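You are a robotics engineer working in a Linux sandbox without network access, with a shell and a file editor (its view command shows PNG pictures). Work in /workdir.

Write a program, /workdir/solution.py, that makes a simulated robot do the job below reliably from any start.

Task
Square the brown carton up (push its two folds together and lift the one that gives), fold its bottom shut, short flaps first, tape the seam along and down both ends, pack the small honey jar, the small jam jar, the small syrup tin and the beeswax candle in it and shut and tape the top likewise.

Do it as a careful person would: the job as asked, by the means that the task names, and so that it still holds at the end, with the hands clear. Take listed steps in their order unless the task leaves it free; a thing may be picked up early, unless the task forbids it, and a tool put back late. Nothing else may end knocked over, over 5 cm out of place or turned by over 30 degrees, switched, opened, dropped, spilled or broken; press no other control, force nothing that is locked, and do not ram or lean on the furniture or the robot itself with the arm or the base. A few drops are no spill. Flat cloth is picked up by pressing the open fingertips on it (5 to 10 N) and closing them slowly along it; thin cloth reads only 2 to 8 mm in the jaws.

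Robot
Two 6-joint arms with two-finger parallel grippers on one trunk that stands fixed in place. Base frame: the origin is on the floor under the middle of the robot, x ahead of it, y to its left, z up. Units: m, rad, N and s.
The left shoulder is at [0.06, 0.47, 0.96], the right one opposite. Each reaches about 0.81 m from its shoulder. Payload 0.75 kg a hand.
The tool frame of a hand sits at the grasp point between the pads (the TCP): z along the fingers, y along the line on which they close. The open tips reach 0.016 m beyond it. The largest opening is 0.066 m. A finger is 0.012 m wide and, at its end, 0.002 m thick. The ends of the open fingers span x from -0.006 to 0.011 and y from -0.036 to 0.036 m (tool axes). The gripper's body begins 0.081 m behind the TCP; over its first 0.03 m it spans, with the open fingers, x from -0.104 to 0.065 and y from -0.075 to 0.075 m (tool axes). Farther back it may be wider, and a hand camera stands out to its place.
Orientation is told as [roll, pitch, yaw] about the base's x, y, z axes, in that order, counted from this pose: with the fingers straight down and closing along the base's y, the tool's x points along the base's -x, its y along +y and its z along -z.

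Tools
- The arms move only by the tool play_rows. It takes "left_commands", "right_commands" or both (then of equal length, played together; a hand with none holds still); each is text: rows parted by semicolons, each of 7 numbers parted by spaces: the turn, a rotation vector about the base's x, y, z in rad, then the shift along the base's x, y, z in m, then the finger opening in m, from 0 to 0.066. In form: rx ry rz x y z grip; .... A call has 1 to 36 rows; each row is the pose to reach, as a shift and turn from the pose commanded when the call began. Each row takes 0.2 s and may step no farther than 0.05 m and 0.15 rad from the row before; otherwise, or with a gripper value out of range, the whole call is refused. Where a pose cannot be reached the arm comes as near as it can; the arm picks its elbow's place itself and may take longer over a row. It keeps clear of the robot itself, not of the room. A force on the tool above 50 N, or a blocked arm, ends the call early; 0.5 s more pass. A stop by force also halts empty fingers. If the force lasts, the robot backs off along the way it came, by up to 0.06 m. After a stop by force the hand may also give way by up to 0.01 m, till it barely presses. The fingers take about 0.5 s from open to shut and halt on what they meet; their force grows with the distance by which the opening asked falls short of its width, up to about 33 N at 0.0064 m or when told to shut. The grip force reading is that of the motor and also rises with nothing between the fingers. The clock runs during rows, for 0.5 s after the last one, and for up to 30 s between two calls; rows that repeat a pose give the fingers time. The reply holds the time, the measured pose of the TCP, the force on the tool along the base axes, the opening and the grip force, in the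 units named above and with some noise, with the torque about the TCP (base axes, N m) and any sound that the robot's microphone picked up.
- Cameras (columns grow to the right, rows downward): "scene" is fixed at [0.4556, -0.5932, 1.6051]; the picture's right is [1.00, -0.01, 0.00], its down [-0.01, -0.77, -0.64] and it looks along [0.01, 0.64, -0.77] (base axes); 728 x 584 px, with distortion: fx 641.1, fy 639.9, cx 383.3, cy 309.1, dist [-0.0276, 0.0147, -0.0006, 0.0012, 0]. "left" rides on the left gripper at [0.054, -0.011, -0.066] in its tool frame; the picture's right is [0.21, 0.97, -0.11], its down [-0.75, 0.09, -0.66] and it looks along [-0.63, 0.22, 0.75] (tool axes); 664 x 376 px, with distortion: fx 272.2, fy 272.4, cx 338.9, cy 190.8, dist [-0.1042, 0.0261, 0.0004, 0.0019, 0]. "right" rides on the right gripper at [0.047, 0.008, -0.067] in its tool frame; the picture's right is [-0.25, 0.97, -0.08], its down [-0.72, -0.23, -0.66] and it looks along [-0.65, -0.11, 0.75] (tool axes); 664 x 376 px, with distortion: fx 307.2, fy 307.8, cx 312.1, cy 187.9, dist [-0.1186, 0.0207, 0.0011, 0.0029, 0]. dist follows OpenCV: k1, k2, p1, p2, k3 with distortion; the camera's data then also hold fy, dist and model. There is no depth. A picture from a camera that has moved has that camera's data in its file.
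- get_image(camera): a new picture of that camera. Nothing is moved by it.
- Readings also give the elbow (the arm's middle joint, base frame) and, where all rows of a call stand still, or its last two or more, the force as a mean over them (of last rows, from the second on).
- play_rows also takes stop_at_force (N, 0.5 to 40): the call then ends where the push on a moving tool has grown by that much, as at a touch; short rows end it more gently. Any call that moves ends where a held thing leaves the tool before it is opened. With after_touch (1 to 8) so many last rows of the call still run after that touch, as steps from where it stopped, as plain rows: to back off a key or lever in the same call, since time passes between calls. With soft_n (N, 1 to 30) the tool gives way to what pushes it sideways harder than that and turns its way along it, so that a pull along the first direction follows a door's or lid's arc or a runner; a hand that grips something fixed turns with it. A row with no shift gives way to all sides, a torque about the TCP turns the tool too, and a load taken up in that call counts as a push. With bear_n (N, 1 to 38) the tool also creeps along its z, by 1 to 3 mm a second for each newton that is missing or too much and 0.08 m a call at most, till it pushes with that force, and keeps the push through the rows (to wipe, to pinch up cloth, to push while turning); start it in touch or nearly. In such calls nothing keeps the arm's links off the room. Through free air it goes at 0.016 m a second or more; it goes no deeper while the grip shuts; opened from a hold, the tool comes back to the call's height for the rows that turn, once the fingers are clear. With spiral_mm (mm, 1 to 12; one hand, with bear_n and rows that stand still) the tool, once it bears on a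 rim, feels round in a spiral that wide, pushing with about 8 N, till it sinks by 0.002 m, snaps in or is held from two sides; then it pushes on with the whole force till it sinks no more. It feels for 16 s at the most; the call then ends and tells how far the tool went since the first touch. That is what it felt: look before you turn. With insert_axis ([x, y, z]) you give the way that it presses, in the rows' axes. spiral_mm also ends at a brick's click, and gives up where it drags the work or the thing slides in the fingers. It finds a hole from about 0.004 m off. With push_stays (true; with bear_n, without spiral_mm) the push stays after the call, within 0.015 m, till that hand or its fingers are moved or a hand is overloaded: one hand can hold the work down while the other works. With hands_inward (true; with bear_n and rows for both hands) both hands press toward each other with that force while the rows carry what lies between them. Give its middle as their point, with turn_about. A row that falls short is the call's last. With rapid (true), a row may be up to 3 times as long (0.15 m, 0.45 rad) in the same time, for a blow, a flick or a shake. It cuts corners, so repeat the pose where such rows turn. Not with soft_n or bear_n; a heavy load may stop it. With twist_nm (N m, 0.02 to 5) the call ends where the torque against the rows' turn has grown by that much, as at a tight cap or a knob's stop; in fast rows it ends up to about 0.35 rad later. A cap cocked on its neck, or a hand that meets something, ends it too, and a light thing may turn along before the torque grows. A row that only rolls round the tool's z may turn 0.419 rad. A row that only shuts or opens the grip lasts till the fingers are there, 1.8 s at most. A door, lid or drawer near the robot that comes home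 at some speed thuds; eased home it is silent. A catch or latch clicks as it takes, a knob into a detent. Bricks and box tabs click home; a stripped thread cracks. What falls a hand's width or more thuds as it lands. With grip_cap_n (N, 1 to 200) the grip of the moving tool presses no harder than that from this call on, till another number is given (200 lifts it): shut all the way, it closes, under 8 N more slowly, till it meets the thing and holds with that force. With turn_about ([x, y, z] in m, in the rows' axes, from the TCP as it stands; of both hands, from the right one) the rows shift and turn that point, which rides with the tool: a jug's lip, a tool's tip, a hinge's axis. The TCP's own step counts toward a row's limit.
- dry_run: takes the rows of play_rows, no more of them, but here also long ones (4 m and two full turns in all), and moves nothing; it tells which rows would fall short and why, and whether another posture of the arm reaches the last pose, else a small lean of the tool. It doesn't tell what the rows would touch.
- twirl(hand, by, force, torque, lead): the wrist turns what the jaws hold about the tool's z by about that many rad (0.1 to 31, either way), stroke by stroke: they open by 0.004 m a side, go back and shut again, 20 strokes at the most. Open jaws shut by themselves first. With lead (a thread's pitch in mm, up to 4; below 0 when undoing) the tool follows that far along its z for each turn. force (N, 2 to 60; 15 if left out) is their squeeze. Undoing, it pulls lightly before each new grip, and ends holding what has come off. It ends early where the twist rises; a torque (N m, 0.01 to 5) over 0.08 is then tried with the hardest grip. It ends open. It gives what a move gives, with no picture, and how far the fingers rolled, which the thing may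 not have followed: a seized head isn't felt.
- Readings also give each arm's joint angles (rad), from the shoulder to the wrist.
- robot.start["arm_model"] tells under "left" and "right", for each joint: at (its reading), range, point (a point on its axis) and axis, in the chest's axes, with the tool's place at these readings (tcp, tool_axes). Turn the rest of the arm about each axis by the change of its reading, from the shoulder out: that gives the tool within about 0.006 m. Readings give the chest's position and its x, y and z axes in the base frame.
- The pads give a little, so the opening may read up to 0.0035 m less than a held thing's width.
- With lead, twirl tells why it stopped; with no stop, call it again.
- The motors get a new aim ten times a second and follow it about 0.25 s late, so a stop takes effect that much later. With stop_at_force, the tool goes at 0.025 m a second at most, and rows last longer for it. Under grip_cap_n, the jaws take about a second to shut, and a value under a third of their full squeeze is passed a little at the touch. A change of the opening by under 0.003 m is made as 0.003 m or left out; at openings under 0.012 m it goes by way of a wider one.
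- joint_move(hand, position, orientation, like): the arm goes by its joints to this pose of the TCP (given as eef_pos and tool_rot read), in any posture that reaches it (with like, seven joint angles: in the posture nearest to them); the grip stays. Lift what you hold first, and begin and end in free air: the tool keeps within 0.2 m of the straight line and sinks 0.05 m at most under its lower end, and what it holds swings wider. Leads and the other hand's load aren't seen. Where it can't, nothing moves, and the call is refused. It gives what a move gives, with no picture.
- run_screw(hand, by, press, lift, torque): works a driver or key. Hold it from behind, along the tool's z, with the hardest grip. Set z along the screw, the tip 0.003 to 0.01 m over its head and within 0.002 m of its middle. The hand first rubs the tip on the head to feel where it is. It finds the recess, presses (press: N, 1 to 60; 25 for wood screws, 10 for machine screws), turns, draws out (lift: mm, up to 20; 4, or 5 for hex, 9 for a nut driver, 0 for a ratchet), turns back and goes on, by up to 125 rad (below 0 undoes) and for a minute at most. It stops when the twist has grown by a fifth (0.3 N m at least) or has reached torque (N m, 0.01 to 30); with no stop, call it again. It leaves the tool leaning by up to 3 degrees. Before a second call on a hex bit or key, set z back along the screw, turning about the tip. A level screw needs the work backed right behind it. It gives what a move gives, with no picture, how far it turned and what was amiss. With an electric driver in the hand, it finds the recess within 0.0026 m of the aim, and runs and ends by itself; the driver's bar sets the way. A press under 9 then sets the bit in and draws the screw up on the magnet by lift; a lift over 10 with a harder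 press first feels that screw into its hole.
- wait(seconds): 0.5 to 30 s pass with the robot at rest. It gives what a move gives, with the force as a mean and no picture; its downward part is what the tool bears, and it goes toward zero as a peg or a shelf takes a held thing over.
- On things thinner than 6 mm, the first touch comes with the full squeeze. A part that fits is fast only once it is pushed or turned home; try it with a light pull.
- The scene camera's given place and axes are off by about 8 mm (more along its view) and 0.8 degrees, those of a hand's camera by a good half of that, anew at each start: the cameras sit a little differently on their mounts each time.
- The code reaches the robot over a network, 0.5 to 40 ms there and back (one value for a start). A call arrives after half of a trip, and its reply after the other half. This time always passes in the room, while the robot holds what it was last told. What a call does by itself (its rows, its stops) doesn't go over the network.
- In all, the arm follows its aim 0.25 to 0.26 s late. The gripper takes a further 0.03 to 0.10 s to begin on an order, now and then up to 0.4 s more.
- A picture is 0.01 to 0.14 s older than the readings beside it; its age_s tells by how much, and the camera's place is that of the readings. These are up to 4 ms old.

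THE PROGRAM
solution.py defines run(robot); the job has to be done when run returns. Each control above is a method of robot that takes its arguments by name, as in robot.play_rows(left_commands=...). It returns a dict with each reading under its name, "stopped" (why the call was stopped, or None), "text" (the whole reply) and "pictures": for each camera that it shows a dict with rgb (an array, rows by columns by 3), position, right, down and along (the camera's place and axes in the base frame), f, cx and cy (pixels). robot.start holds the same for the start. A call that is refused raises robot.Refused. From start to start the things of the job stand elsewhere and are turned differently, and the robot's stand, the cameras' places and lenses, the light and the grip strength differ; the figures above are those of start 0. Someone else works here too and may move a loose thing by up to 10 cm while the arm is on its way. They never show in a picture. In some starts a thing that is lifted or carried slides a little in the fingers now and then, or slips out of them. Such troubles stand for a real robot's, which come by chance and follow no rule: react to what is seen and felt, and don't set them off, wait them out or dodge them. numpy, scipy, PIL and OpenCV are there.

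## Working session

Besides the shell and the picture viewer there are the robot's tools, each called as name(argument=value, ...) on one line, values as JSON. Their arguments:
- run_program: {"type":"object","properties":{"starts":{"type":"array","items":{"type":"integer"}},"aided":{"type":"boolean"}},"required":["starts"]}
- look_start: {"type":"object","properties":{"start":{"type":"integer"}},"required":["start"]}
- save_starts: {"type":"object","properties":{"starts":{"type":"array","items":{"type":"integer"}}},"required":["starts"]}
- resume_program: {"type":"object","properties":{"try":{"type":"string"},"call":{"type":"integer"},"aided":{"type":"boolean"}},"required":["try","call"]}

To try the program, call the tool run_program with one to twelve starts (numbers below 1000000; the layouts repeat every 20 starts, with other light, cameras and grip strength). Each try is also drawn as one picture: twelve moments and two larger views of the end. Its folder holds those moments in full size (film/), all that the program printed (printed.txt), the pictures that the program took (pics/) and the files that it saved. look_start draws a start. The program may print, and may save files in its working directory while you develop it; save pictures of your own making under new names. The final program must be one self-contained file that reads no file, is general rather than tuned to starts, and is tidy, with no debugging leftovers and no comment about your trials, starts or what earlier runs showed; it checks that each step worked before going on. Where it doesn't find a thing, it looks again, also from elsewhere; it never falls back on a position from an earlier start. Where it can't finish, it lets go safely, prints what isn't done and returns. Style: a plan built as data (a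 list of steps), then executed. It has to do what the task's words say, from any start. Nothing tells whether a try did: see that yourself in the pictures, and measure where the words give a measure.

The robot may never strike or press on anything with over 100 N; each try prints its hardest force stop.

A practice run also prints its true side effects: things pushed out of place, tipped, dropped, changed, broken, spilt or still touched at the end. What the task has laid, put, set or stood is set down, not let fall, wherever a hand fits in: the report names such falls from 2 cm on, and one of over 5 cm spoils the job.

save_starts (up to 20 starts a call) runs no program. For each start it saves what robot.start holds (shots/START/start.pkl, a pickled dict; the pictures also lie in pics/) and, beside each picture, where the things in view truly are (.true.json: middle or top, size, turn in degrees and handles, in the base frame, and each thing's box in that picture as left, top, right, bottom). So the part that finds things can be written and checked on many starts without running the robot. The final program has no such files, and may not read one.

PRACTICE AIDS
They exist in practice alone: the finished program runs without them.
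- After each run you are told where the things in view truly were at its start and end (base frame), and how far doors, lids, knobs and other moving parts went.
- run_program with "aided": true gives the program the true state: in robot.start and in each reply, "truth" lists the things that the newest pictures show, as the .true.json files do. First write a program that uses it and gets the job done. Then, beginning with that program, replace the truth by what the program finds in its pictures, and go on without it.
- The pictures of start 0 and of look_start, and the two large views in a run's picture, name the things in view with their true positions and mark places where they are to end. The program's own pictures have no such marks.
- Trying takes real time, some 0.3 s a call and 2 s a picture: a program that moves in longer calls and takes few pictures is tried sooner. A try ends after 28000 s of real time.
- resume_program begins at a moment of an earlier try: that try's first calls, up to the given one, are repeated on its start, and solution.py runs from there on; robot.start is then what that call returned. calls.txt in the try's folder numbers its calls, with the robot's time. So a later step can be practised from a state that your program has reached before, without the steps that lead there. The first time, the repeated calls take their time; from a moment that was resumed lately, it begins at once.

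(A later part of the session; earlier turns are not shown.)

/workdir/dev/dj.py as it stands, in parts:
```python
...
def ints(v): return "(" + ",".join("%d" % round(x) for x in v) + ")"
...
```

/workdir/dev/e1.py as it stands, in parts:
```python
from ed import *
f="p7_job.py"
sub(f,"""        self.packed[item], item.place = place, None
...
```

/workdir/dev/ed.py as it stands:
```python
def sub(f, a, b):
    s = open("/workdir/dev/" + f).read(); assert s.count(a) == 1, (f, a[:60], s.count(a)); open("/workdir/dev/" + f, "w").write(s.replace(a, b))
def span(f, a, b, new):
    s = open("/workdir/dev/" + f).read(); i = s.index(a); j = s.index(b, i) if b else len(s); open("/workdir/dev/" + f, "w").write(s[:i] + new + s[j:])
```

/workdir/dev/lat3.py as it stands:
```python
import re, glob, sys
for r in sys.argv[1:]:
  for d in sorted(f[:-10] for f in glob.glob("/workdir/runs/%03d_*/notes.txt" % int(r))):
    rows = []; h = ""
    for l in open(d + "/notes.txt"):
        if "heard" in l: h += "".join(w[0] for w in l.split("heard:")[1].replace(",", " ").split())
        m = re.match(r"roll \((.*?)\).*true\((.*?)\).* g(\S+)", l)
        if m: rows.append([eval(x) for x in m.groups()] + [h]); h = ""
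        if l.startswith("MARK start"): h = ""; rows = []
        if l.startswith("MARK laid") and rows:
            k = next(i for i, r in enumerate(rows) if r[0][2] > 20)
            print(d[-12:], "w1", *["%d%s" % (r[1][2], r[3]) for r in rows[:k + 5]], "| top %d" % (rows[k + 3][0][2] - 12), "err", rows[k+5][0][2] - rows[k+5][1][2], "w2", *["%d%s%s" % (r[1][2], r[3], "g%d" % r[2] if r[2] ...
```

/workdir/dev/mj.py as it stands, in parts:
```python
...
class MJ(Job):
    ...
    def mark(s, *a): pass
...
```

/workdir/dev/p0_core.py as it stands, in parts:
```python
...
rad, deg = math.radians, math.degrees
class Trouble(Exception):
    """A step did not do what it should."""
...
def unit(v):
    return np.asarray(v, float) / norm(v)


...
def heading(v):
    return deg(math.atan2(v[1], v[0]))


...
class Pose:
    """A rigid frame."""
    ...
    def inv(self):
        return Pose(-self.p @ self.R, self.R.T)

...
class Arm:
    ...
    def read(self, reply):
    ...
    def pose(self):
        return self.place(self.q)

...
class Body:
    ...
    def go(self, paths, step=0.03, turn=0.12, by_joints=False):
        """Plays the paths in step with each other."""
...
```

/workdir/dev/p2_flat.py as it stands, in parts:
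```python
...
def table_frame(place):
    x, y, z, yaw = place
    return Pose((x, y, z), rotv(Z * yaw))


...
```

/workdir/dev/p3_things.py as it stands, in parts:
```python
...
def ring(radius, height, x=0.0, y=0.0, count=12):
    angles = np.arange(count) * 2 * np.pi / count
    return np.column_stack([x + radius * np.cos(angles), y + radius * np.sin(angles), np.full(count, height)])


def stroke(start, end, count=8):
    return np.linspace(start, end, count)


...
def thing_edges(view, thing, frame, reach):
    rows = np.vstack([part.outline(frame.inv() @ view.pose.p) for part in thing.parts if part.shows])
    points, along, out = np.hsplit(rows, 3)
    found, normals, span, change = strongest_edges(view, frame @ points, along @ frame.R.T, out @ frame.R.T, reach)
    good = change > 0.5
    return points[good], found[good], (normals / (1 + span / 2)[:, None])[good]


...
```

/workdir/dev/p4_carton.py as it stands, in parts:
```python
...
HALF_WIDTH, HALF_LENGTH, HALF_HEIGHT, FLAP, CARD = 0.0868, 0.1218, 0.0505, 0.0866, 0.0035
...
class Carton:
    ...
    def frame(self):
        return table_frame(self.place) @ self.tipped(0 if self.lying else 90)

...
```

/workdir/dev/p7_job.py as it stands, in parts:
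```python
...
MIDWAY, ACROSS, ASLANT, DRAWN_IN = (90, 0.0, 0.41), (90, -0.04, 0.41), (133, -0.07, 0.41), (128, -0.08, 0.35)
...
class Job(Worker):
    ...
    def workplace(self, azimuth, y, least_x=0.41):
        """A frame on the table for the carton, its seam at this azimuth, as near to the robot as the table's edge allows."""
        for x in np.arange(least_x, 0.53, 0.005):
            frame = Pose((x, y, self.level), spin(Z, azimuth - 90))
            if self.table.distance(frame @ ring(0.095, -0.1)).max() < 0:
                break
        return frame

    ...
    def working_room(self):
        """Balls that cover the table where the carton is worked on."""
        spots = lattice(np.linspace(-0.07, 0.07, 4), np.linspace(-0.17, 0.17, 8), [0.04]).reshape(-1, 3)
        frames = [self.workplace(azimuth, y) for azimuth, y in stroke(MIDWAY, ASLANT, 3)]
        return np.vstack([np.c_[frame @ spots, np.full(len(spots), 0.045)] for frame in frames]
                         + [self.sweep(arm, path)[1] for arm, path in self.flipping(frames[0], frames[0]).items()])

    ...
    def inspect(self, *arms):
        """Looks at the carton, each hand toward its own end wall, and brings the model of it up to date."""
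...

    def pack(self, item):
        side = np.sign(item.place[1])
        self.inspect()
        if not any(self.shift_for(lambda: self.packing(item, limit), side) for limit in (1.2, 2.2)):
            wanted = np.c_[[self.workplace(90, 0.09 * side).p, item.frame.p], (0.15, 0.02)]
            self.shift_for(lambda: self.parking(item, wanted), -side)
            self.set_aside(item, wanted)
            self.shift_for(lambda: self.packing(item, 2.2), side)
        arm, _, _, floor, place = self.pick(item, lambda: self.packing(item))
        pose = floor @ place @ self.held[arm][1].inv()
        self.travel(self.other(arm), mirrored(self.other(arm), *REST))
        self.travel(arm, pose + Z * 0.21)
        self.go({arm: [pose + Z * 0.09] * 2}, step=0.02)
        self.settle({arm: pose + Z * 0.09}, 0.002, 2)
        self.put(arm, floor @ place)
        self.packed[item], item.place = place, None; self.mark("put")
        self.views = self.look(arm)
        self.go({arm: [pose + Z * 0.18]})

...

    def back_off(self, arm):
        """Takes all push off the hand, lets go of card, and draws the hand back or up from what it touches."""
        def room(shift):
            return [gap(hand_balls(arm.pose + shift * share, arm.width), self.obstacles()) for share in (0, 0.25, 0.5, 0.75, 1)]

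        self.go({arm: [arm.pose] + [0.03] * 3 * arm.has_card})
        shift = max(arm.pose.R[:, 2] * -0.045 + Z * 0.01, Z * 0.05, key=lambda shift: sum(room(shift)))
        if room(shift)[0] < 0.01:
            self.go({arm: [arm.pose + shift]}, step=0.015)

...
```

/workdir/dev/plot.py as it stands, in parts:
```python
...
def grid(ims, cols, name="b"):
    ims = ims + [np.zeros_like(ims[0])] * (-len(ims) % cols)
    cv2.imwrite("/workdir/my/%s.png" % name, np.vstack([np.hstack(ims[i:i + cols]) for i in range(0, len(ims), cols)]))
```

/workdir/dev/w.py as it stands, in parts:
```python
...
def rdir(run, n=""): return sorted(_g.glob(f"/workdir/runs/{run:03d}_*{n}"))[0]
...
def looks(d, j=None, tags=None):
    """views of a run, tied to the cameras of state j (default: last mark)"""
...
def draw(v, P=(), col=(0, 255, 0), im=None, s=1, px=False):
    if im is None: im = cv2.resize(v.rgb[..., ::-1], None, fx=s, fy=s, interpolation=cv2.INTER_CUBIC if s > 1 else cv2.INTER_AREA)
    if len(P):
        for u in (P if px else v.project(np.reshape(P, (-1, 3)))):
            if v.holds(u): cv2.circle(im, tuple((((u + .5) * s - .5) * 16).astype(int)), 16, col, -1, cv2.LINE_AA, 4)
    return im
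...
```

```bash
cd /workdir/dev; cat p1_sight.py | sed -n 1,80p; cat plot.py; cat > cp1.py <<'E'
exec(open("/workdir/dev/w.py").read())
ims = []
for s in (304, 400, 401, 406):
    j, V = looks(rdir(102, s), tags=["put"])
    prev = None
    for v in V:
        k = len(v.then.packed)
        if k != prev:
            item, place = list(v.then.packed.items())[-1]; floor = v.then.carton.frame @ Pose(Z * (1.5 * CARD - HALF_HEIGHT))
            ims.append(draw(v, floor @ place @ ring(0.025, item.height), s=0.45))
        prev = k
grid(ims, 4)
E
python3 cp1.py
```

```text
# ---------------------------------------------------------------- cameras

CARD_TONE = vec(0.19, 0.31, 0.15)


class Camera:
    """A camera, and what is learnt about it: how it truly sits and in what tone it shows the card."""

    def __init__(self, name, arm=None):
        self.name, self.arm = name, arm
        self.errors = np.zeros(6)
        self.cast = np.zeros(3)


class View:
    """One picture, and where it was taken from."""

    def __init__(self, camera, picture):
        self.camera = camera
        u, _, v = np.linalg.svd(np.column_stack([picture["right"], picture["down"], picture["along"]]))
        self.mount = Pose(picture["position"], u @ v)
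        if camera.arm:
            self.mount, self.q = camera.arm.reading.inv() @ self.mount, camera.arm.q
        self.focus = vec(picture["f"], picture.get("fy", picture["f"]))
        self.centre = vec(picture["cx"], picture["cy"])
        self.lens = np.array(picture.get("dist", np.zeros(5)), float)
        self.rgb = np.asarray(picture["rgb"])
        self.smooth = cv2.GaussianBlur(self.rgb.astype(np.float32), (0, 0), 0.8)
        self.size = vec(*self.rgb.shape[1::-1])
        self.free = None

    @property
    def pose(self):
        arm, errors = self.camera.arm, self.camera.errors
        holder = arm.place(self.q) @ TIP.inv() if arm else Pose()
        return holder @ self.mount @ Pose(errors[:3], rotv(errors[3:]))

    def project(self, points, pose=None):
        """Pixels of the points; far outside the picture for those beside or behind the camera."""
        local = (pose or self.pose).inv() @ points
        ahead = local[..., 2] > 0.4 * np.linalg.norm(local, axis=-1)
        x, y = np.moveaxis(local[..., :2] / np.where(ahead, local[..., 2], 1.0)[..., None], -1, 0)
        k1, k2, p1, p2, k3 = self.lens
        r = x * x + y * y
        swell = 1 + r * (k1 + r * (k2 + r * k3))
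        bent = np.stack([x * swell + 2 * p1 * x * y + p2 * (r + 2 * x * x),
                         y * swell + 2 * p2 * x * y + p1 * (r + 2 * y * y)], -1)
        return np.where(ahead[..., None], bent * self.focus + self.centre, -1e4)

    def holds(self, pixels):
        return np.all((pixels > 2) & (pixels < self.size - 3), axis=-1)

    def shows(self, pixels):
        """Whether the pixels lie in the picture and off the robot, which is the grey that reaches in from its border."""
        if self.free is None:
            tones = self.tones(lattice(*map(np.arange, self.size)))
            grey = (greyness(tones) & (tones[..., 2] < 0.15)).astype(np.uint8)
            _, patches = cv2.connectedComponents(np.pad(cv2.morphologyEx(grey, cv2.MORPH_OPEN, np.ones((5, 5))), 1, constant_values=1))
            self.free = cv2.dilate((patches == patches[0, 0]).astype(np.uint8), np.ones((7, 7)))[1:-1, 1:-1] == 0
        return self.free[tuple(np.moveaxis(np.clip(pixels + 0.5, 0, self.size - 1).astype(int), -1, 0))]

    def colours(self, pixels):
        flat = pixels.reshape(-1, 2).astype(np.float32)
        rows = np.resize(flat, (len(flat) // 256 + 1, 256, 2))
        colours = cv2.remap(self.smooth, rows, None, cv2.INTER_LINEAR, borderMode=cv2.BORDER_REPLICATE)
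        return colours.reshape(-1, 3)[:len(flat)].reshape(*pixels.shape[:-1], 3)

    def tones(self, pixels):
        """Logs of red over green, of green over blue and of the brightness, without the camera's cast."""
        red, green, blue = np.moveaxis(np.log(self.colours(pixels) + 4), -1, 0)
        return np.stack([red - green, green - blue, green - math.log(128)], -1) - self.camera.cast
import numpy as np, cv2
def scatter(series, title="", w=400, h=280, lines=False):
    im = np.full((h, w, 3), 255, np.uint8); A = np.vstack([np.column_stack(s) for s in series]); lo, hi = A.min(0), A.max(0); hi = np.maximum(hi, lo + 1e-9)
    f = lambda x, y: (int(10 + (x - lo[0]) / (hi[0] - lo[0]) * (w - 20)), int(h - 10 - (y - lo[1]) / (hi[1] - lo[1]) * (h - 40)))
    cv2.line(im, f(lo[0], 0), f(hi[0], 0), (200,) * 3); cv2.line(im, f(0, lo[1]), f(0, hi[1]), (200,) * 3)
    for s, c in zip(series, [(200, 0, 0), (0, 0, 220), (0, 150, 0), (0, 150, 220), (200, 0, 200), (0, 0, 0)]):
        P = [f(x, y) for x, y in zip(*s)]
        for p in P: cv2.circle(im, p, 2, c, -1)
        if lines: cv2.polylines(im, [np.array(P)], False, c)
    cv2.putText(im, "%s x[%.3g,%.3g] y[%.3g,%.3g]" % (title, lo[0], hi[0], lo[1], hi[1]), (4, 14), 0, 0.42, (0, 0, 0)); cv2.rectangle(im, (0, 0), (w - 1, h - 1), (0, 0, 0))
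    return im
def grid(ims, cols, name="b"):
    ims = ims + [np.zeros_like(ims[0])] * (-len(ims) % cols)
    cv2.imwrite("/workdir/my/%s.png" % name, np.vstack([np.hstack(ims[i:i + cols]) for i in range(0, len(ims), cols)]))
```

View /workdir/my/b.png

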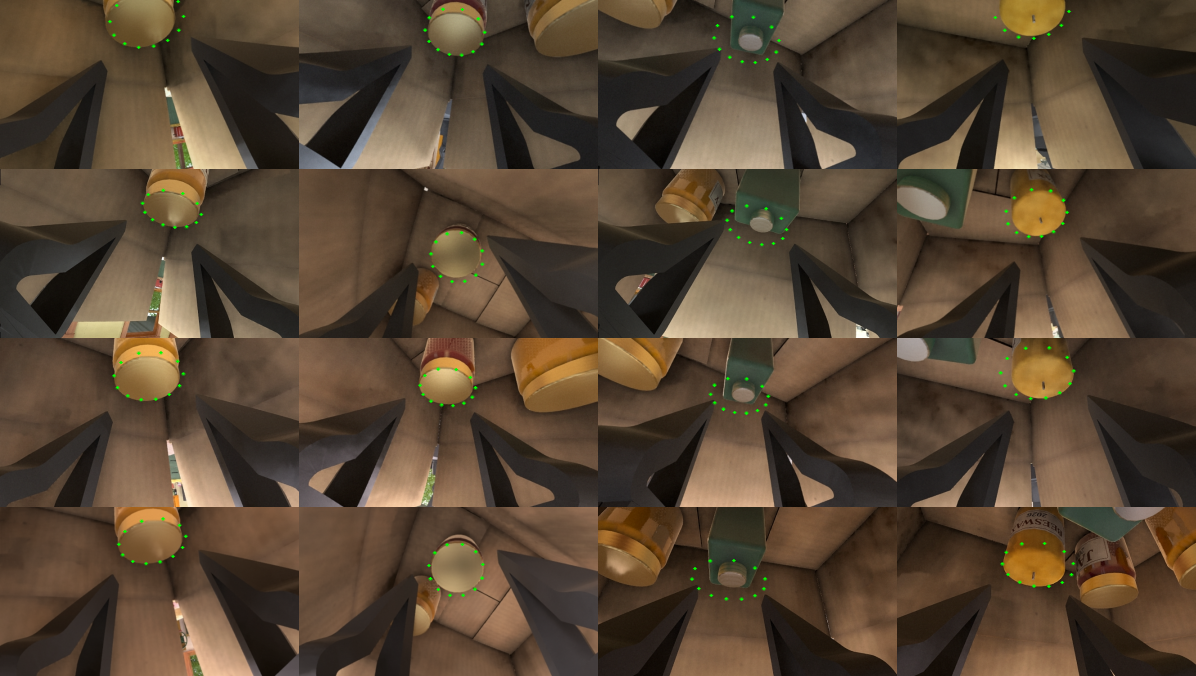

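```bash
cd /workdir/dev; cat > cp2.py <<'E'
exec(open("/workdir/dev/w.py").read())
for s in (304, 400, 401, 402, 403, 406):
    j, V = looks(rdir(102, s), tags=["put"])
    prev = None; out = []
    for v in V:
        k = len(v.then.packed)
        if k != prev:
            item, place = list(v.then.packed.items())[-1]; F = v.then.carton.frame @ Pose(Z * (1.5 * CARD - HALF_HEIGHT)) @ place
            r = []
            for d in (0, 0.075, -0.075):
                P = np.r_[F.p + d * unit(v.pose.R[:, 0] * (1, 1, 0)), rad(heading(F.R[:, 0]))]
                r.append(len(thing_edges(v, item, table_frame(P), 0.006)[0]))
            out.append("%s%s" % (item.name[:2], ints(r)))
        prev = k
    print(s, *out)
E
python3 cp2.py; sleep 100; cat /tmp/m4.txt
```

```text
304 ho(33,4,0) ja(60,25,6) sy(65,13,20) ca(18,0,0)
400 ho(68,2,0) ja(78,27,14) sy(75,10,66) ca(43,1,10)
401 ho(62,3,0) ja(76,30,7) sy(74,11,25) ca(30,0,13)
402 ho(73,3,0) ja(88,4,23) sy(85,16,28) ca(35,1,8)
403 ho(77,6,0) ja(55,27,3) sy(73,6,57) ca(47,7,13)
406 ho(59,6,0) ja(85,23,12) sy(78,11,57) ca(44,34,3)

Traceback (most recent call last): 

ValueError: too many values to unpack (expected 2) 

Traceback (most recent call last): 

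ValueError: too many values to unpack (expected 2) 
```

```bash
cd /workdir/dev; cat > /tmp/e3.py <<'E'
from ed import *
f = "p7_job.py"
sub(f, "[self.workplace(azimuth, y) for azimuth, y in stroke(MIDWAY, ASLANT, 3)]", "[self.workplace(*place) for place in stroke(MIDWAY, ASLANT, 3)]")
span(f, "        self.packed[item], item.place = place, None", "    def back_off", '''        self.packed[item], item.home, item.place = place, item.frame, None; self.mark("put")
        self.go({arm: [pose + Z * 0.18]})

    def check_packed(self, item):
        """Checks that the spot where the item was felt to stand lies between the carton's walls as they are now seen."""
        self.inspect()
        if np.any(np.abs(self.carton.frame.inv() @ item.home.p)[:2] > (HALF_WIDTH, HALF_LENGTH)):
            item.place = np.r_[item.home.p[:2], self.level, 0]
            del self.packed[item]
            raise Trouble(f"the {item.name} is not in the carton")

''')
sub(f, '''    def pack(self, item):
        side =''', '''    def pack(self, item):
        if item in self.packed:
            return
        side =''')
E
PYTHONPATH=. python3 /tmp/e3.py; sed -n 250,290p p7_job.py; ./m4
```

```text
        """Makes sure that the carton stands near enough to a workplace."""
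        target = standing(self.workplace(*station), 0, self.carton.on_flaps).frame
        for again in range(4):
            self.inspect()
            if apart(self.carton.frame, target) < leeway + 0.003 * again:
                return
            self.drag(target, again)
        raise Trouble("the carton does not stay at its workplace")

    def fold_first(self):
        """With the right hand holding the far flap, pushes the carton square and folds the left short flap so far in that it stays down."""
        left, right = self.arms
        if not right.has_card:
            self.bring(ACROSS, 0.03)

            def gripped(tilt):
                pose = self.carton.frame @ self.carton.grip(0, deg(self.carton.flaps[0]), -1, tilt)
                return [backed(pose, 0.05), pose]

            self.pinch(right, gripped(*self.easiest(right, gripped, variants((20, 30, 40, 48))))[1], 0.05)
        self.inspect(left)
        clearance = 0.03 + HALF_WIDTH * abs(math.tan(self.carton.shear[0]))
        carton, hold = standing(table_frame(self.carton.place) @ Pose(self.carton.skew), 0, self.carton.on_flaps), right.goal
        carton.flaps = self.carton.flaps

        def push(angle, off=0.003):
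            reach, tilt, x = (np.interp(angle, (22, 60, 92, 112, 145), values) for values in
                              ((0.066, 0.066, 0.06, 0.046, 0.038), (52, 52, 62, 48, 21), (0.032, 0.028, 0.028, 0.01, 0.002)))
            return carton.frame @ Pose(carton.on_flap(1, angle, reach, off, -x), aim(-90, tilt))

        self.travel(left, push(0, clearance), OPEN)
        self.carton = carton
        self.work({left: [push(0)]}, "square")
        for angles, opening, extra in (((15, 30), OPEN, 0), ((45, 60, 75, 90), 0.056, 0), ((105, 120, 133, 145), 0.05, 0), ((145,), 0.05, 0.15)):
            path = [push(angle) for angle in angles]
            self.work({left: [(pose, opening) for pose in self.bending(left, 1, path, extra)], right: self.against(right, hold, 1, path)}, "first", 0.01)
        self.work({left: [push(120), push(90), push(80, 0.04)], right: [hold]}, "off", 0.02)
        carton.flaps[1] = rad(84)
        self.let_go(right)

    def fold_long(self):
0: run_wallT:stand-2,lay_tapeT:stand2; 1: run_wallT:stand-1,lay_tapeT:stand3; 2: run_wallT:stand-2,lay_tapeT:stand2; 3: run_wallT:stand-1,lay_tapeT:stand4; 4: run_wallT:stand-0,lay_tapeT:stand4; 5: run_wallT:stand2,lay_tapeT:stand7; 6: run_wallT:stand0,lay_tapeT:stand5; 7: run_wallT:stand-2,lay_tapeT:stand2; 8: run_wallT:stand-1,lay_tapeT:stand3; 9: run_wallT:stand2,lay_tapeT:stand6; 10: run_wallT:stand0,lay_tapeT:stand4; 11: run_wallT:stand0,lay_tapeT:stand5; 12: run_wallT:stand1,lay_tapeT:stand5; 13: run_wallT:stand1,lay_tapeT:stand5; 14: run_wallT:stand2,lay_tapeT:stand6; 15: run_wallT:stand-1,lay_tapeT:stand3; 16: run_wallT:stand-1,lay_tapeT:stand3; 17: run_wallT:stand2,lay_tapeT:stand6; 18: run_wallT:stand-2,lay_tapeT:stand3; 19: run_wallT:stand0,lay_tapeT:stand4; 
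```

```bash
cd /workdir/dev; ./mkd; tail -3 ../solution.py
```

```text
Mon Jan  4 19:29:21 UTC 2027
        if name == last: print("reached", last); break
    return j
def run(robot): dev_run(robot, "clear")
```

run_program(starts=[314,401,402,405,409,411,412,419], aided=true)

```text
start 314: the program ran to its end; ended at 968 s after 449 calls; force stops 0; side effects: none; picture: runs/103_start314/film.png
truly, at the start (base frame, m): brown carton middle [0.427, 0.095, 0.736], turned -103.0 degrees; small honey jar middle [0.278, 0.257, 0.768], turned 31.0 degrees; brown carton inside top [0.383, 0.105, 0.823], turned -103.0 degrees; small jam jar middle [0.535, -0.313, 0.765], turned -167.0 degrees; small syrup tin middle [0.387, 0.31, 0.77], turned -9.0 degrees; beeswax candle middle [0.296, -0.29, 0.763], turned 106.0 degrees; brown carton back wall middle [0.388, -0.07, 0.746], turned to 178.0 degrees (shut 90.0, open 0.0); brown carton back bottom flap middle [0.297, -0.049, 0.746], turned to 0.0 degrees (shut 90.0, open 0.0); brown carton back top flap middle [0.479, -0.092, 0.746], turned to 0.0 degrees (shut 90.0, open 0.0); brown carton left bottom flap middle [0.347, 0.15, 0.743], turned to 0.0 degrees (shut 90.0, open 0.0); brown carton left wall middle [0.435, 0.129, 0.743], turned to 2.0 degrees (shut 90.0, open 0.0); brown carton front bottom flap middle [0.335, 0.117, 0.736], turned to 0.0 degrees (shut 90.0, open 0.0); brown carton left top flap middle [0.522, 0.109, 0.743], turned to 0.0 degrees (shut 90.0, open 0.0); brown carton front top flap middle [0.518, 0.074, 0.736], turned to 0.0 degrees (shut 90.0, open 0.0); red tape gun middle [0.425, -0.421, 0.763], turned -2.0 degrees; carton leaflet middle [0.717, 0.044, 0.867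], turned -87.0 degrees
truly, at the end (base frame, m): brown carton middle [0.474, -0.004, 0.786], turned -47.0 degrees; red tape gun middle [0.4, -0.429, 0.763], turned 16.0 degrees; brown carton back wall middle [0.351, -0.126, 0.786], turned to 91.5 degrees (shut 90.0, open 0.0); brown carton back top flap middle [0.382, -0.096, 0.837], turned to 90.2 degrees (shut 90.0, open 0.0); brown carton right top flap middle [0.466, -0.123, 0.833], turned to 90.0 degrees (shut 90.0, open 0.0); brown carton right wall middle [0.496, -0.154, 0.786], turned to 88.5 degrees (shut 90.0, open 0.0)
truly, parts that move: brown carton back wall turns from 90 (shut) to 0 (open) degrees: 178 at the start, 84.8 to 178 on the way, 91.5 at the end; brown carton back bottom flap turns from 90 (shut) to 0 (open) degrees: 0 at the start, -1.8 to 90.3 on the way, 90 at the end; brown carton back top flap turns from 90 (shut) to 0 (open) degrees: 0 at the start, -12.3 to 90.3 on the way, 90.2 at the end; brown carton left bottom flap turns from 90 (shut) to 0 (open) degrees: 0 at the start, 0 to 134 on the way, 89.7 at the end; brown carton left wall turns from 90 (shut) to 0 (open) degrees: 2 at the start, 2 to 95.2 on the way, 88.5 at the end; brown carton front bottom flap turns from 90 (shut) to 0 (open) degrees: 0 at the start, -0.7 to 90.3 on the way, 90 at the end; brown carton left top flap turns from 90 (shut) to 0 (open) degrees: 0 at the start, 0 to 149 on the way, 90 at the end; brown carton front top flap turns from 90 (shut) to 0 (open) degrees: 0 at the start, -13.7 to 90.3 on the way, 90.3 at the end
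reached clear

start 401: the program ran to its end; ended at 986 s after 473 calls; force stops 0; side effects: none; picture: runs/103_start401/film.png
truly, at the start (base frame, m): brown carton middle [0.487, 0.015, 0.733], turned -91.0 degrees; small honey jar middle [0.301, -0.303, 0.765], turned -161.0 degrees; brown carton inside top [0.443, 0.015, 0.819], turned -91.0 degrees; small jam jar middle [0.469, 0.222, 0.762], turned 89.0 degrees; small syrup tin middle [0.363, 0.241, 0.766], turned 18.0 degrees; beeswax candle middle [0.487, -0.315, 0.76], turned 67.0 degrees; brown carton back bottom flap middle [0.391, -0.154, 0.742], turned to 0.0 degrees (shut 90.0, open 0.0); brown carton back wall middle [0.485, -0.155, 0.742], turned to 178.0 degrees (shut 90.0, open 0.0); brown carton left bottom flap middle [0.398, 0.051, 0.74], turned to 0.0 degrees (shut 90.0, open 0.0); brown carton front bottom flap middle [0.394, 0.016, 0.733], turned to 0.0 degrees (shut 90.0, open 0.0); brown carton left wall middle [0.488, 0.05, 0.74], turned to 2.0 degrees (shut 90.0, open 0.0); brown carton back top flap middle [0.579, -0.156, 0.742], turned to 0.0 degrees (shut 90.0, open 0.0); brown carton front top flap middle [0.581, 0.013, 0.733], turned to 0.0 degrees (shut 90.0, open 0.0); brown carton left top flap middle [0.578, 0.049, 0.74], turned to 0.0 degrees (shut 90.0, open 0.0)
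truly, at the end (base frame, m): brown carton middle [0.47, -0.005, 0.783], turned -50.0 degrees; red tape gun middle [0.496, -0.482, 0.76], turned -29.0 degrees; brown carton back top flap middle [0.374, -0.093, 0.834], turned to 90.2 degrees (shut 90.0, open 0.0); brown carton back wall middle [0.34, -0.121, 0.783], turned to 92.0 degrees (shut 90.0, open 0.0); brown carton right top flap middle [0.455, -0.124, 0.83], turned to 90.0 degrees (shut 90.0, open 0.0); brown carton right wall middle [0.483, -0.157, 0.783], turned to 88.0 degrees (shut 90.0, open 0.0)
truly, parts that move: brown carton back bottom flap turns from 90 (shut) to 0 (open) degrees: 0 at the start, -1 to 90.3 on the way, 90 at the end; brown carton back wall turns from 90 (shut) to 0 (open) degrees: 178 at the start, 86.3 to 178 on the way, 92 at the end; brown carton left bottom flap turns from 90 (shut) to 0 (open) degrees: 0 at the start, 0 to 143.4 on the way, 89.7 at the end; brown carton front bottom flap turns from 90 (shut) to 0 (open) degrees: 0 at the start, 0 to 90.3 on the way, 90 at the end; brown carton left wall turns from 90 (shut) to 0 (open) degrees: 2 at the start, 2 to 93.7 on the way, 88 at the end; brown carton back top flap turns from 90 (shut) to 0 (open) degrees: 0 at the start, -11.5 to 90.3 on the way, 90.2 at the end; brown carton front top flap turns from 90 (shut) to 0 (open) degrees: 0 at the start, -10.7 to 90.3 on the way, 90.3 at the end; brown carton left top flap turns from 90 (shut) to 0 (open) degrees: 0 at the start, 0 to 148.7 on the way, 90 at the end
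reached clear

start 402: the program ran to its end; ended at 924 s after 439 calls; force stops 0; side effects: none; picture: runs/103_start402/film.png
truly, at the start (base frame, m): brown carton middle [0.409, 0.028, 0.732], turned -103.0 degrees; small honey jar middle [0.534, 0.169, 0.765], turned -66.0 degrees; brown carton inside top [0.365, 0.038, 0.819], turned -103.0 degrees; small jam jar middle [0.449, -0.395, 0.762], turned 15.0 degrees; small syrup tin middle [0.36, 0.229, 0.766], turned 24.0 degrees; beeswax candle middle [0.287, -0.338, 0.759], turned -17.0 degrees; brown carton back wall middle [0.37, -0.137, 0.742], turned to 178.0 degrees (shut 90.0, open 0.0); brown carton back top flap middle [0.461, -0.159, 0.742], turned to 0.0 degrees (shut 90.0, open 0.0); brown carton back bottom flap middle [0.279, -0.116, 0.742], turned to 0.0 degrees (shut 90.0, open 0.0); brown carton left bottom flap middle [0.329, 0.083, 0.739], turned to 0.0 degrees (shut 90.0, open 0.0); brown carton front bottom flap middle [0.317, 0.05, 0.732], turned to 0.0 degrees (shut 90.0, open 0.0); brown carton left wall middle [0.417, 0.062, 0.739], turned to 2.0 degrees (shut 90.0, open 0.0); brown carton front top flap middle [0.5, 0.007, 0.732], turned to 0.0 degrees (shut 90.0, open 0.0); brown carton left top flap middle [0.504, 0.042, 0.739], turned to 0.0 degrees (shut 90.0, open 0.0); carton leaflet middle [0.69, -0.249, 0.863], turned -95.0 degrees; red tape gun middle [0.369, -0.524, 0.76], turned -56.0 degrees
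truly, at the end (base frame, m): brown carton middle [0.42, -0.021, 0.783], turned -52.0 degrees; red tape gun middle [0.36, -0.519, 0.76], turned -55.0 degrees; brown carton right top flap middle [0.399, -0.136, 0.83], turned to 90.0 degrees (shut 90.0, open 0.0); brown carton right wall middle [0.425, -0.17, 0.783], turned to 90.0 degrees (shut 90.0, open 0.0); brown carton back top flap middle [0.316, -0.1, 0.834], turned to 90.2 degrees (shut 90.0, open 0.0); brown carton back wall middle [0.282, -0.126, 0.783], turned to 90.0 degrees (shut 90.0, open 0.0)
truly, parts that move: brown carton back wall turns from 90 (shut) to 0 (open) degrees: 178 at the start, 75.1 to 178 on the way, 90 at the end; brown carton back top flap turns from 90 (shut) to 0 (open) degrees: 0 at the start, -10.3 to 90.3 on the way, 90.2 at the end; brown carton back bottom flap turns from 90 (shut) to 0 (open) degrees: 0 at the start, -2.9 to 90.3 on the way, 90 at the end; brown carton left bottom flap turns from 90 (shut) to 0 (open) degrees: 0 at the start, -0.5 to 148.6 on the way, 89.7 at the end; brown carton front bottom flap turns from 90 (shut) to 0 (open) degrees: 0 at the start, 0 to 90.3 on the way, 90 at the end; brown carton left wall turns from 90 (shut) to 0 (open) degrees: 2 at the start, 2 to 104.9 on the way, 90 at the end; brown carton front top flap turns from 90 (shut) to 0 (open) degrees: 0 at the start, -13.4 to 90.3 on the way, 90.3 at the end; brown carton left top flap turns from 90 (shut) to 0 (open) degrees: 0 at the start, 0 to 149.3 on the way, 90 at the end
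reached clear

start 405: the program ran to its end; ended at 980 s after 456 calls; force stops 0; side effects: none; picture: runs/103_start405/film.png
truly, at the start (base frame, m): brown carton middle [0.454, -0.031, 0.742], turned -104.0 degrees; small honey jar middle [0.495, -0.432, 0.774], turned 9.0 degrees; brown carton inside top [0.411, -0.02, 0.829], turned -104.0 degrees; small jam jar middle [0.394, 0.175, 0.771], turned 138.0 degrees; small syrup tin middle [0.572, 0.195, 0.776], turned -62.0 degrees; beeswax candle middle [0.269, -0.387, 0.77], turned 114.0 degrees; brown carton left bottom flap middle [0.375, 0.025, 0.749], turned to 0.0 degrees (shut 90.0, open 0.0); brown carton front bottom flap middle [0.363, -0.008, 0.742], turned to 0.0 degrees (shut 90.0, open 0.0); brown carton left wall middle [0.463, 0.003, 0.749], turned to 2.0 degrees (shut 90.0, open 0.0); brown carton back bottom flap middle [0.321, -0.173, 0.752], turned to 0.0 degrees (shut 90.0, open 0.0); brown carton right bottom flap middle [0.317, -0.208, 0.745], turned to -0.0 degrees (shut 90.0, open 0.0); brown carton back wall middle [0.412, -0.196, 0.752], turned to 178.0 degrees (shut 90.0, open 0.0); brown carton right wall middle [0.404, -0.23, 0.745], turned to 2.0 degrees (shut 90.0, open 0.0); brown carton left top flap middle [0.55, -0.019, 0.749], turned to 0.0 degrees (shut 90.0, open 0.0); brown carton front top flap middle [0.545, -0.054, 0.742], turned to 0.0 degrees (shut 90.0, open 0.0); brown carton back top flap middle [0.503, -0.219, 0.752], turned to 0.0 degrees (shut 90.0, open 0.0)
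truly, at the end (base frame, m): brown carton middle [0.456, -0.009, 0.792], turned -49.0 degrees; red tape gun middle [0.379, -0.531, 0.769], turned -35.0 degrees; brown carton back wall middle [0.328, -0.126, 0.792], turned to 91.0 degrees (shut 90.0, open 0.0); brown carton back top flap middle [0.36, -0.097, 0.843], turned to 90.2 degrees (shut 90.0, open 0.0); brown carton right top flap middle [0.443, -0.127, 0.839], turned to 90.0 degrees (shut 90.0, open 0.0); brown carton right wall middle [0.472, -0.159, 0.792], turned to 89.0 degrees (shut 90.0, open 0.0)
truly, parts that move: brown carton left bottom flap turns from 90 (shut) to 0 (open) degrees: 0 at the start, 0 to 148.7 on the way, 89.7 at the end; brown carton front bottom flap turns from 90 (shut) to 0 (open) degrees: 0 at the start, 0 to 90.3 on the way, 90 at the end; brown carton left wall turns from 90 (shut) to 0 (open) degrees: 2 at the start, 2 to 101.5 on the way, 89 at the end; brown carton back bottom flap turns from 90 (shut) to 0 (open) degrees: 0 at the start, -0.9 to 90.3 on the way, 90 at the end; brown carton right bottom flap turns from 90 (shut) to 0 (open) degrees: -0 at the start, -0 to 101.2 on the way, 89.7 at the end; brown carton back wall turns from 90 (shut) to 0 (open) degrees: 178 at the start, 78.5 to 178 on the way, 91 at the end; brown carton right wall turns from 90 (shut) to 0 (open) degrees: 2 at the start, 2 to 101.5 on the way, 89 at the end; brown carton left top flap turns from 90 (shut) to 0 (open) degrees: 0 at the start, 0 to 149 on the way, 90 at the end
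reached clear

start 409: the program ran to its end; ended at 1020 s after 512 calls; force stops 1, the hardest at 50 N; side effects: none; picture: runs/103_start409/film.png
truly, at the start (base frame, m): brown carton middle [0.429, 0.01, 0.743], turned -112.0 degrees; small honey jar middle [0.387, 0.233, 0.775], turned -74.0 degrees; brown carton inside top [0.387, 0.027, 0.829], turned -112.0 degrees; small jam jar middle [0.466, 0.24, 0.772], turned -72.0 degrees; small syrup tin middle [0.367, -0.34, 0.776], turned -41.0 degrees; beeswax candle middle [0.488, -0.382, 0.771], turned 66.0 degrees; brown carton back wall middle [0.364, -0.147, 0.752], turned to 178.0 degrees (shut 90.0, open 0.0); brown carton back top flap middle [0.451, -0.183, 0.752], turned to 0.0 degrees (shut 90.0, open 0.0); brown carton back bottom flap middle [0.277, -0.111, 0.752], turned to 0.0 degrees (shut 90.0, open 0.0); brown carton front top flap middle [0.515, -0.026, 0.743], turned to 0.0 degrees (shut 90.0, open 0.0); brown carton left wall middle [0.442, 0.042, 0.749], turned to 2.0 degrees (shut 90.0, open 0.0); brown carton left bottom flap middle [0.359, 0.077, 0.749], turned to 0.0 degrees (shut 90.0, open 0.0); brown carton left top flap middle [0.525, 0.008, 0.749], turned to 0.0 degrees (shut 90.0, open 0.0); brown carton front bottom flap middle [0.342, 0.046, 0.743], turned to 0.0 degrees (shut 90.0, open 0.0); carton leaflet middle [0.723, -0.074, 0.873], turned -105.0 degrees
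truly, at the end (base frame, m): brown carton middle [0.418, -0.021, 0.793], turned -52.0 degrees; red tape gun middle [0.481, -0.533, 0.77], turned -54.0 degrees; brown carton right top flap middle [0.397, -0.138, 0.84], turned to 90.0 degrees (shut 90.0, open 0.0); brown carton back top flap middle [0.316, -0.103, 0.844], turned to 90.2 degrees (shut 90.0, open 0.0); brown carton right wall middle [0.424, -0.172, 0.793], turned to 89.1 degrees (shut 90.0, open 0.0); brown carton back wall middle [0.282, -0.129, 0.793], turned to 90.9 degrees (shut 90.0, open 0.0)
truly, parts that move: brown carton back wall turns from 90 (shut) to 0 (open) degrees: 178 at the start, 78.2 to 178 on the way, 90.9 at the end; brown carton back top flap turns from 90 (shut) to 0 (open) degrees: 0 at the start, -11.2 to 90.3 on the way, 90.2 at the end; brown carton back bottom flap turns from 90 (shut) to 0 (open) degrees: 0 at the start, -1.5 to 90.3 on the way, 90 at the end; brown carton front top flap turns from 90 (shut) to 0 (open) degrees: 0 at the start, -11.7 to 90.3 on the way, 90.3 at the end; brown carton left wall turns from 90 (shut) to 0 (open) degrees: 2 at the start, 2 to 101.8 on the way, 89.1 at the end; brown carton left bottom flap turns from 90 (shut) to 0 (open) degrees: 0 at the start, 0 to 148.6 on the way, 89.7 at the end; brown carton left top flap turns from 90 (shut) to 0 (open) degrees: 0 at the start, 0 to 149.1 on the way, 90 at the end; brown carton front bottom flap turns from 90 (shut) to 0 (open) degrees: 0 at the start, 0 to 90.3 on the way, 90 at the end
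Could not square the carton up: the move was stopped in row 2 (left hand): the force on the tool passed its limit at 50 N (the readings are from after the stop); the commanded pose is now the measured one
Could not square the carton up: a hand has missed its fold
reached clear

start 411: the program ran to its end; ended at 981 s after 462 calls; force stops 0; side effects: none; picture: runs/103_start411/film.png
truly, at the start (base frame, m): brown carton middle [0.381, -0.037, 0.746], turned -85.0 degrees; small honey jar middle [0.366, -0.356, 0.779], turned -151.0 degrees; brown carton inside top [0.337, -0.041, 0.833], turned -85.0 degrees; small jam jar middle [0.637, -0.384, 0.776], turned 58.0 degrees; small syrup tin middle [0.475, 0.291, 0.78], turned 8.0 degrees; beeswax candle middle [0.436, 0.157, 0.773], turned 2.0 degrees; brown carton back wall middle [0.395, -0.206, 0.756], turned to 178.0 degrees (shut 90.0, open 0.0); brown carton back bottom flap middle [0.301, -0.214, 0.756], turned to 0.0 degrees (shut 90.0, open 0.0); brown carton back top flap middle [0.488, -0.199, 0.756], turned to 0.0 degrees (shut 90.0, open 0.0); brown carton left wall middle [0.378, -0.002, 0.753], turned to 2.0 degrees (shut 90.0, open 0.0); brown carton left bottom flap middle [0.289, -0.009, 0.753], turned to 0.0 degrees (shut 90.0, open 0.0); brown carton left top flap middle [0.468, 0.005, 0.753], turned to 0.0 degrees (shut 90.0, open 0.0); brown carton front bottom flap middle [0.287, -0.045, 0.746], turned to 0.0 degrees (shut 90.0, open 0.0); brown carton front top flap middle [0.475, -0.029, 0.746], turned to 0.0 degrees (shut 90.0, open 0.0); red tape gun middle [0.387, -0.531, 0.774], turned -10.0 degrees; carton leaflet middle [0.73, -0.112, 0.877], turned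 -106.0 degrees
truly, at the end (base frame, m): brown carton middle [0.423, -0.02, 0.797], turned -50.0 degrees; red tape gun middle [0.382, -0.54, 0.774], turned -21.0 degrees; brown carton right top flap middle [0.408, -0.138, 0.844], turned to 90.0 degrees (shut 90.0, open 0.0); brown carton back top flap middle [0.325, -0.106, 0.847], turned to 90.2 degrees (shut 90.0, open 0.0); brown carton back wall middle [0.292, -0.134, 0.797], turned to 91.2 degrees (shut 90.0, open 0.0); brown carton right wall middle [0.436, -0.17, 0.797], turned to 88.8 degrees (shut 90.0, open 0.0)
truly, parts that move: brown carton back wall turns from 90 (shut) to 0 (open) degrees: 178 at the start, 83 to 178 on the way, 91.2 at the end; brown carton back bottom flap turns from 90 (shut) to 0 (open) degrees: 0 at the start, -1 to 90.3 on the way, 90 at the end; brown carton back top flap turns from 90 (shut) to 0 (open) degrees: 0 at the start, -12.5 to 90.3 on the way, 90.2 at the end; brown carton left wall turns from 90 (shut) to 0 (open) degrees: 2 at the start, 2 to 97 on the way, 88.8 at the end; brown carton left bottom flap turns from 90 (shut) to 0 (open) degrees: 0 at the start, 0 to 149.6 on the way, 89.7 at the end; brown carton left top flap turns from 90 (shut) to 0 (open) degrees: 0 at the start, 0 to 148.2 on the way, 90 at the end; brown carton front bottom flap turns from 90 (shut) to 0 (open) degrees: 0 at the start, -0.2 to 90.3 on the way, 90 at the end; brown carton front top flap turns from 90 (shut) to 0 (open) degrees: 0 at the start, -13.7 to 90.3 on the way, 90.3 at the end
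reached clear

start 412: the program ran to its end; ended at 995 s after 464 calls; force stops 0; side effects: none; picture: runs/103_start412/film.png
truly, at the start (base frame, m): brown carton middle [0.47, -0.013, 0.735], turned -87.0 degrees; small honey jar middle [0.598, 0.182, 0.767], turned -10.0 degrees; brown carton inside top [0.426, -0.016, 0.822], turned -87.0 degrees; small jam jar middle [0.678, -0.378, 0.764], turned 4.0 degrees; small syrup tin middle [0.472, -0.345, 0.769], turned -77.0 degrees; beeswax candle middle [0.684, 0.157, 0.763], turned -61.0 degrees; brown carton back bottom flap middle [0.387, -0.189, 0.745], turned to 0.0 degrees (shut 90.0, open 0.0); brown carton back wall middle [0.48, -0.183, 0.745], turned to 178.0 degrees (shut 90.0, open 0.0); brown carton front bottom flap middle [0.377, -0.019, 0.735], turned to 0.0 degrees (shut 90.0, open 0.0); brown carton left bottom flap middle [0.378, 0.016, 0.742], turned to 0.0 degrees (shut 90.0, open 0.0); brown carton left wall middle [0.468, 0.022, 0.742], turned to 2.0 degrees (shut 90.0, open 0.0); brown carton back top flap middle [0.574, -0.177, 0.745], turned to 0.0 degrees (shut 90.0, open 0.0)
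truly, at the end (base frame, m): brown carton middle [0.509, -0.004, 0.786], turned -46.0 degrees; brown carton back wall middle [0.389, -0.13, 0.786], turned to 92.1 degrees (shut 90.0, open 0.0); brown carton back top flap middle [0.42, -0.1, 0.836], turned to 90.2 degrees (shut 90.0, open 0.0); red tape gun middle [0.597, -0.522, 0.762], turned 53.0 degrees
truly, parts that move: brown carton back bottom flap turns from 90 (shut) to 0 (open) degrees: 0 at the start, -2.1 to 90.3 on the way, 90 at the end; brown carton back wall turns from 90 (shut) to 0 (open) degrees: 178 at the start, 84.4 to 178 on the way, 92.1 at the end; brown carton front bottom flap turns from 90 (shut) to 0 (open) degrees: 0 at the start, -0.4 to 90.3 on the way, 90 at the end; brown carton left bottom flap turns from 90 (shut) to 0 (open) degrees: 0 at the start, 0 to 141.4 on the way, 89.7 at the end; brown carton left wall turns from 90 (shut) to 0 (open) degrees: 2 at the start, 2 to 95.6 on the way, 87.9 at the end; brown carton back top flap turns from 90 (shut) to 0 (open) degrees: 0 at the start, -9.6 to 90.3 on the way, 90.2 at the end; brown carton left top flap turns from 90 (shut) to 0 (open) degrees: 0 at the start, 0 to 148.4 on the way, 90 at the end; brown carton front top flap turns from 90 (shut) to 0 (open) degrees: 0 at the start, -9.6 to 90.3 on the way, 90.3 at the end
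reached clear

start 419: the program ran to its end; ended at 966 s after 453 calls; force stops 0; side effects: none; picture: runs/103_start419/film.png
truly, at the start (base frame, m): brown carton middle [0.483, 0.007, 0.74], turned -115.0 degrees; small honey jar middle [0.467, 0.236, 0.772], turned -171.0 degrees; brown carton inside top [0.442, 0.026, 0.827], turned -115.0 degrees; small jam jar middle [0.536, 0.163, 0.769], turned -10.0 degrees; small syrup tin middle [0.555, -0.388, 0.774], turned 31.0 degrees; beeswax candle middle [0.41, -0.324, 0.768], turned -176.0 degrees; brown carton left bottom flap middle [0.416, 0.077, 0.747], turned to 0.0 degrees (shut 90.0, open 0.0); brown carton front bottom flap middle [0.398, 0.047, 0.74], turned to 0.0 degrees (shut 90.0, open 0.0); brown carton left wall middle [0.498, 0.039, 0.747], turned to 2.0 degrees (shut 90.0, open 0.0); brown carton back bottom flap middle [0.326, -0.107, 0.75], turned to 0.0 degrees (shut 90.0, open 0.0); brown carton right bottom flap middle [0.314, -0.141, 0.743], turned to -0.0 degrees (shut 90.0, open 0.0); brown carton back wall middle [0.41, -0.147, 0.75], turned to 178.0 degrees (shut 90.0, open 0.0); brown carton left top flap middle [0.579, 0.0, 0.747], turned to 0.0 degrees (shut 90.0, open 0.0); brown carton right wall middle [0.395, -0.179, 0.743], turned to 2.0 degrees (shut 90.0, open 0.0); brown carton front top flap middle [0.568, -0.033, 0.74], turned to 0.0 degrees (shut 90.0, open 0.0); brown carton back top flap middle [0.495, -0.187, 0.75], turned to 0.0 degrees (shut 90.0, open 0.0)
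truly, at the end (base frame, m): brown carton middle [0.438, -0.015, 0.791], turned -50.0 degrees; red tape gun middle [0.439, -0.518, 0.767], turned 36.0 degrees; brown carton right top flap middle [0.423, -0.133, 0.837], turned to 90.0 degrees (shut 90.0, open 0.0); brown carton back top flap middle [0.341, -0.102, 0.841], turned to 90.2 degrees (shut 90.0, open 0.0); brown carton back wall middle [0.308, -0.13, 0.791], turned to 91.4 degrees (shut 90.0, open 0.0); brown carton right wall middle [0.452, -0.165, 0.791], turned to 88.6 degrees (shut 90.0, open 0.0)
truly, parts that move: brown carton left bottom flap turns from 90 (shut) to 0 (open) degrees: 0 at the start, 0 to 145.1 on the way, 89.7 at the end; brown carton front bottom flap turns from 90 (shut) to 0 (open) degrees: 0 at the start, -1.5 to 90.3 on the way, 90 at the end; brown carton left wall turns from 90 (shut) to 0 (open) degrees: 2 at the start, 2 to 100.5 on the way, 88.6 at the end; brown carton back bottom flap turns from 90 (shut) to 0 (open) degrees: 0 at the start, -1.6 to 90.3 on the way, 90 at the end; brown carton right bottom flap turns from 90 (shut) to 0 (open) degrees: -0 at the start, -0 to 101.2 on the way, 89.7 at the end; brown carton back wall turns from 90 (shut) to 0 (open) degrees: 178 at the start, 79.5 to 178 on the way, 91.4 at the end; brown carton left top flap turns from 90 (shut) to 0 (open) degrees: 0 at the start, 0 to 148.9 on the way, 90 at the end; brown carton right wall turns from 90 (shut) to 0 (open) degrees: 2 at the start, 2 to 100.5 on the way, 88.6 at the end
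reached clear
```

```bash
cd /workdir/dev; python3 lat3.py 103 | cut -c8-200; grep -h "^tape" ../runs/103_*/notes.txt | cut -c6-31 | sort | uniq -c; grep -B3 "TROUBLE" ../runs/103_start409/notes.txt | cut -c1-150; n=$(grep -m1 "force on the tool" ../runs/103_start409/notes.txt | cut -d' ' -f2); grep "^[LR] \($((n-1))\|$n\) " ../runs/103_start409/trace.txt
```

```text
rt314 w1 -44r -33r -16r 10r 34 12 11rr 11rrrr 11r | top -2 err 0 w2 -7 -11r -27r -48r 66s
rt314 w1 -48r -34 -33r -19r 10r 35 12 12rr 12rrrr 12r | top -2 err -1 w2 -6 -10 -12r -27r -53rsr 66s
rt401 w1 -59r -49 -45 -42 -42 -27r -8r 34 11r 11rr 10rrrr 10r | top -2 err 2 w2 -6 -19g-1 -28g-6 -25g-10 -19g-13 -17g-16 -13rg-17 -29rg-18 -49rg-18 64sg-4
rt401 w1 -60rsr -52 -51sr -28r -11r 32 11r 11rr 11rrrr 12r | top -2 err 4 w2 -8 -18g-1 -27g-6 -26g-10 -21g-13 -17g-15 -13rg-16 -26rg-16 -55rsrg-17 63sg-4
rt402 w1 -47r -36 -34r -24 6r 33 12r 12rr 12rrrr 12r | top -2 err -1 w2 -5 -9 -11r -26r -47r 65s
rt402 w1 -52r -44srsr -26r -12r 25 12r 12rr 13rrrr 13r | top -2 err -3 w2 -3 -14r -28r -57rsrg-1 64sg-1
rt405 w1 -48 -51r -40 -21 -1 31 10sr -37 -60sr -47 | top -68 err 4 w2 -29rg13 3rg16 35 10 11rr 11rrrr 11r -7 -13g-1 -19g-4 -17rg-8 -33rg-10 -48rg-11 61sg-11
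rt405 w1 -65rsr -53 -54 -47sr -34r -14r 27 12r 11rr 12rrrr 12r | top -2 err 2 w2 -9 -23g-4 -24g-8 -21g-11 -19g-13 -19rg-16 -31rg-17 -48rg-17 61sg-11
rt409 w1 -44r -30 -31r -17r 10r 35 11 11rr 12rrrr 12r | top -1 err 0 w2 -6 -11r -28 -31r -51r 67s
rt409 w1 -47r -36r -18r 5 10r 35 13 13rr 13rrrr 13r | top -1 err -2 w2 -6 -13r -30 -29r -53rsr 67s
rt411 w1 -46r -33r -15 -15r 8r 34 11 11rr 12rrrr 12r | top -3 err -1 w2 -5 -8 -10r -26r -46 -48 69s
rt411 w1 -48r -40r -20 -20 -9r 33 11r 11rr 12rrrr 13r | top -2 err -1 w2 -6 -10 -13r -30r -49r 67s
rt412 w1 -46r -33r -17r 8 12 33 13r 12rr 11rrrr 9r | top -3 err 2 w2 -7 -12 -12r -27 -28rg-1 -47rg-1 64sg-1
rt412 w1 -50r -40r -26 -24 -9r 30 11r 12rr 12rrrr 12r | top -2 err -1 w2 -5 -13 -16rg-1 -28rg-1 -53rsrg-1 64sg-1
rt419 w1 -45r -32r -21r 9 11 32 10r 11rr 11rrrr 12r | top -1 err -1 w2 -5 -9r -28r -47r 68s
rt419 w1 -50r -39r -23 -22 -6r 33 11r 12rr 12rrrr 12r | top -1 err 0 w2 -7 -11r -26r -48 -50 -51 65srs
     16 ######################### 
touch L(2,123,2) e(4,9,4) F(-12,9,10) R(-6,-260,29) e(0,-2,-2) F(-2,-11,7) lw=2
touch L(3,124,2) e(13,44,-2) F(-10,23,8) R(-2,-258,30) e(2,-16,-11) F(-2,-23,0) lw=2
TEXT 99 stopped in row 2 (left hand): the force on the tool passed its limit at 50 N (the readings are from after the stop); the commanded pose is now
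TROUBLE square the carton up [1562, 1537, 1524, 233, 271, 2210, 1181] the move was stopped in row 2 (left hand): the force on the tool passed its limi
--
touch L(3,126,2) e(3,4,7) F(-15,7,16) R(-6,-262,30) e(0,0,-1) F(-3,-6,4) lw=2
touch L(4,124,2) e(6,9,8) F(-7,10,12) R(-5,-258,32) e(1,0,-1) F(-2,-2,-1) lw=2
touch L(-7,85,3) e(5,11,1) F(-1,6,6) R(-4,-240,44) e(1,0,-1) F(0,-1,-4) lw=2
TROUBLE square the carton up [1562] a hand has missed its fold
L 98 (452,86,745) (28,35,-2) q(-49,99,123,-91,113,42) (7,-1,0,4,-1,1) F(-1,26,8) w0.0000/26
R 98 (334,-214,782) (-4,-15,-11) q(48,31,237,153,46,-74) (-2,1,2,-3,-2,1) F(-11,-21,0) w0.0660/0
L 99 (455,84,751) (27,38,-8) q(-49,98,123,-92,113,42) (8,0,0,5,-1,3) F(7,-3,0) w0.0000/26
R 99 (337,-205,840) (-5,-24,-66) q(51,13,231,109,50,-21) (-6,18,7,42,-6,-52) F(3,2,1) w0.0660/0
```

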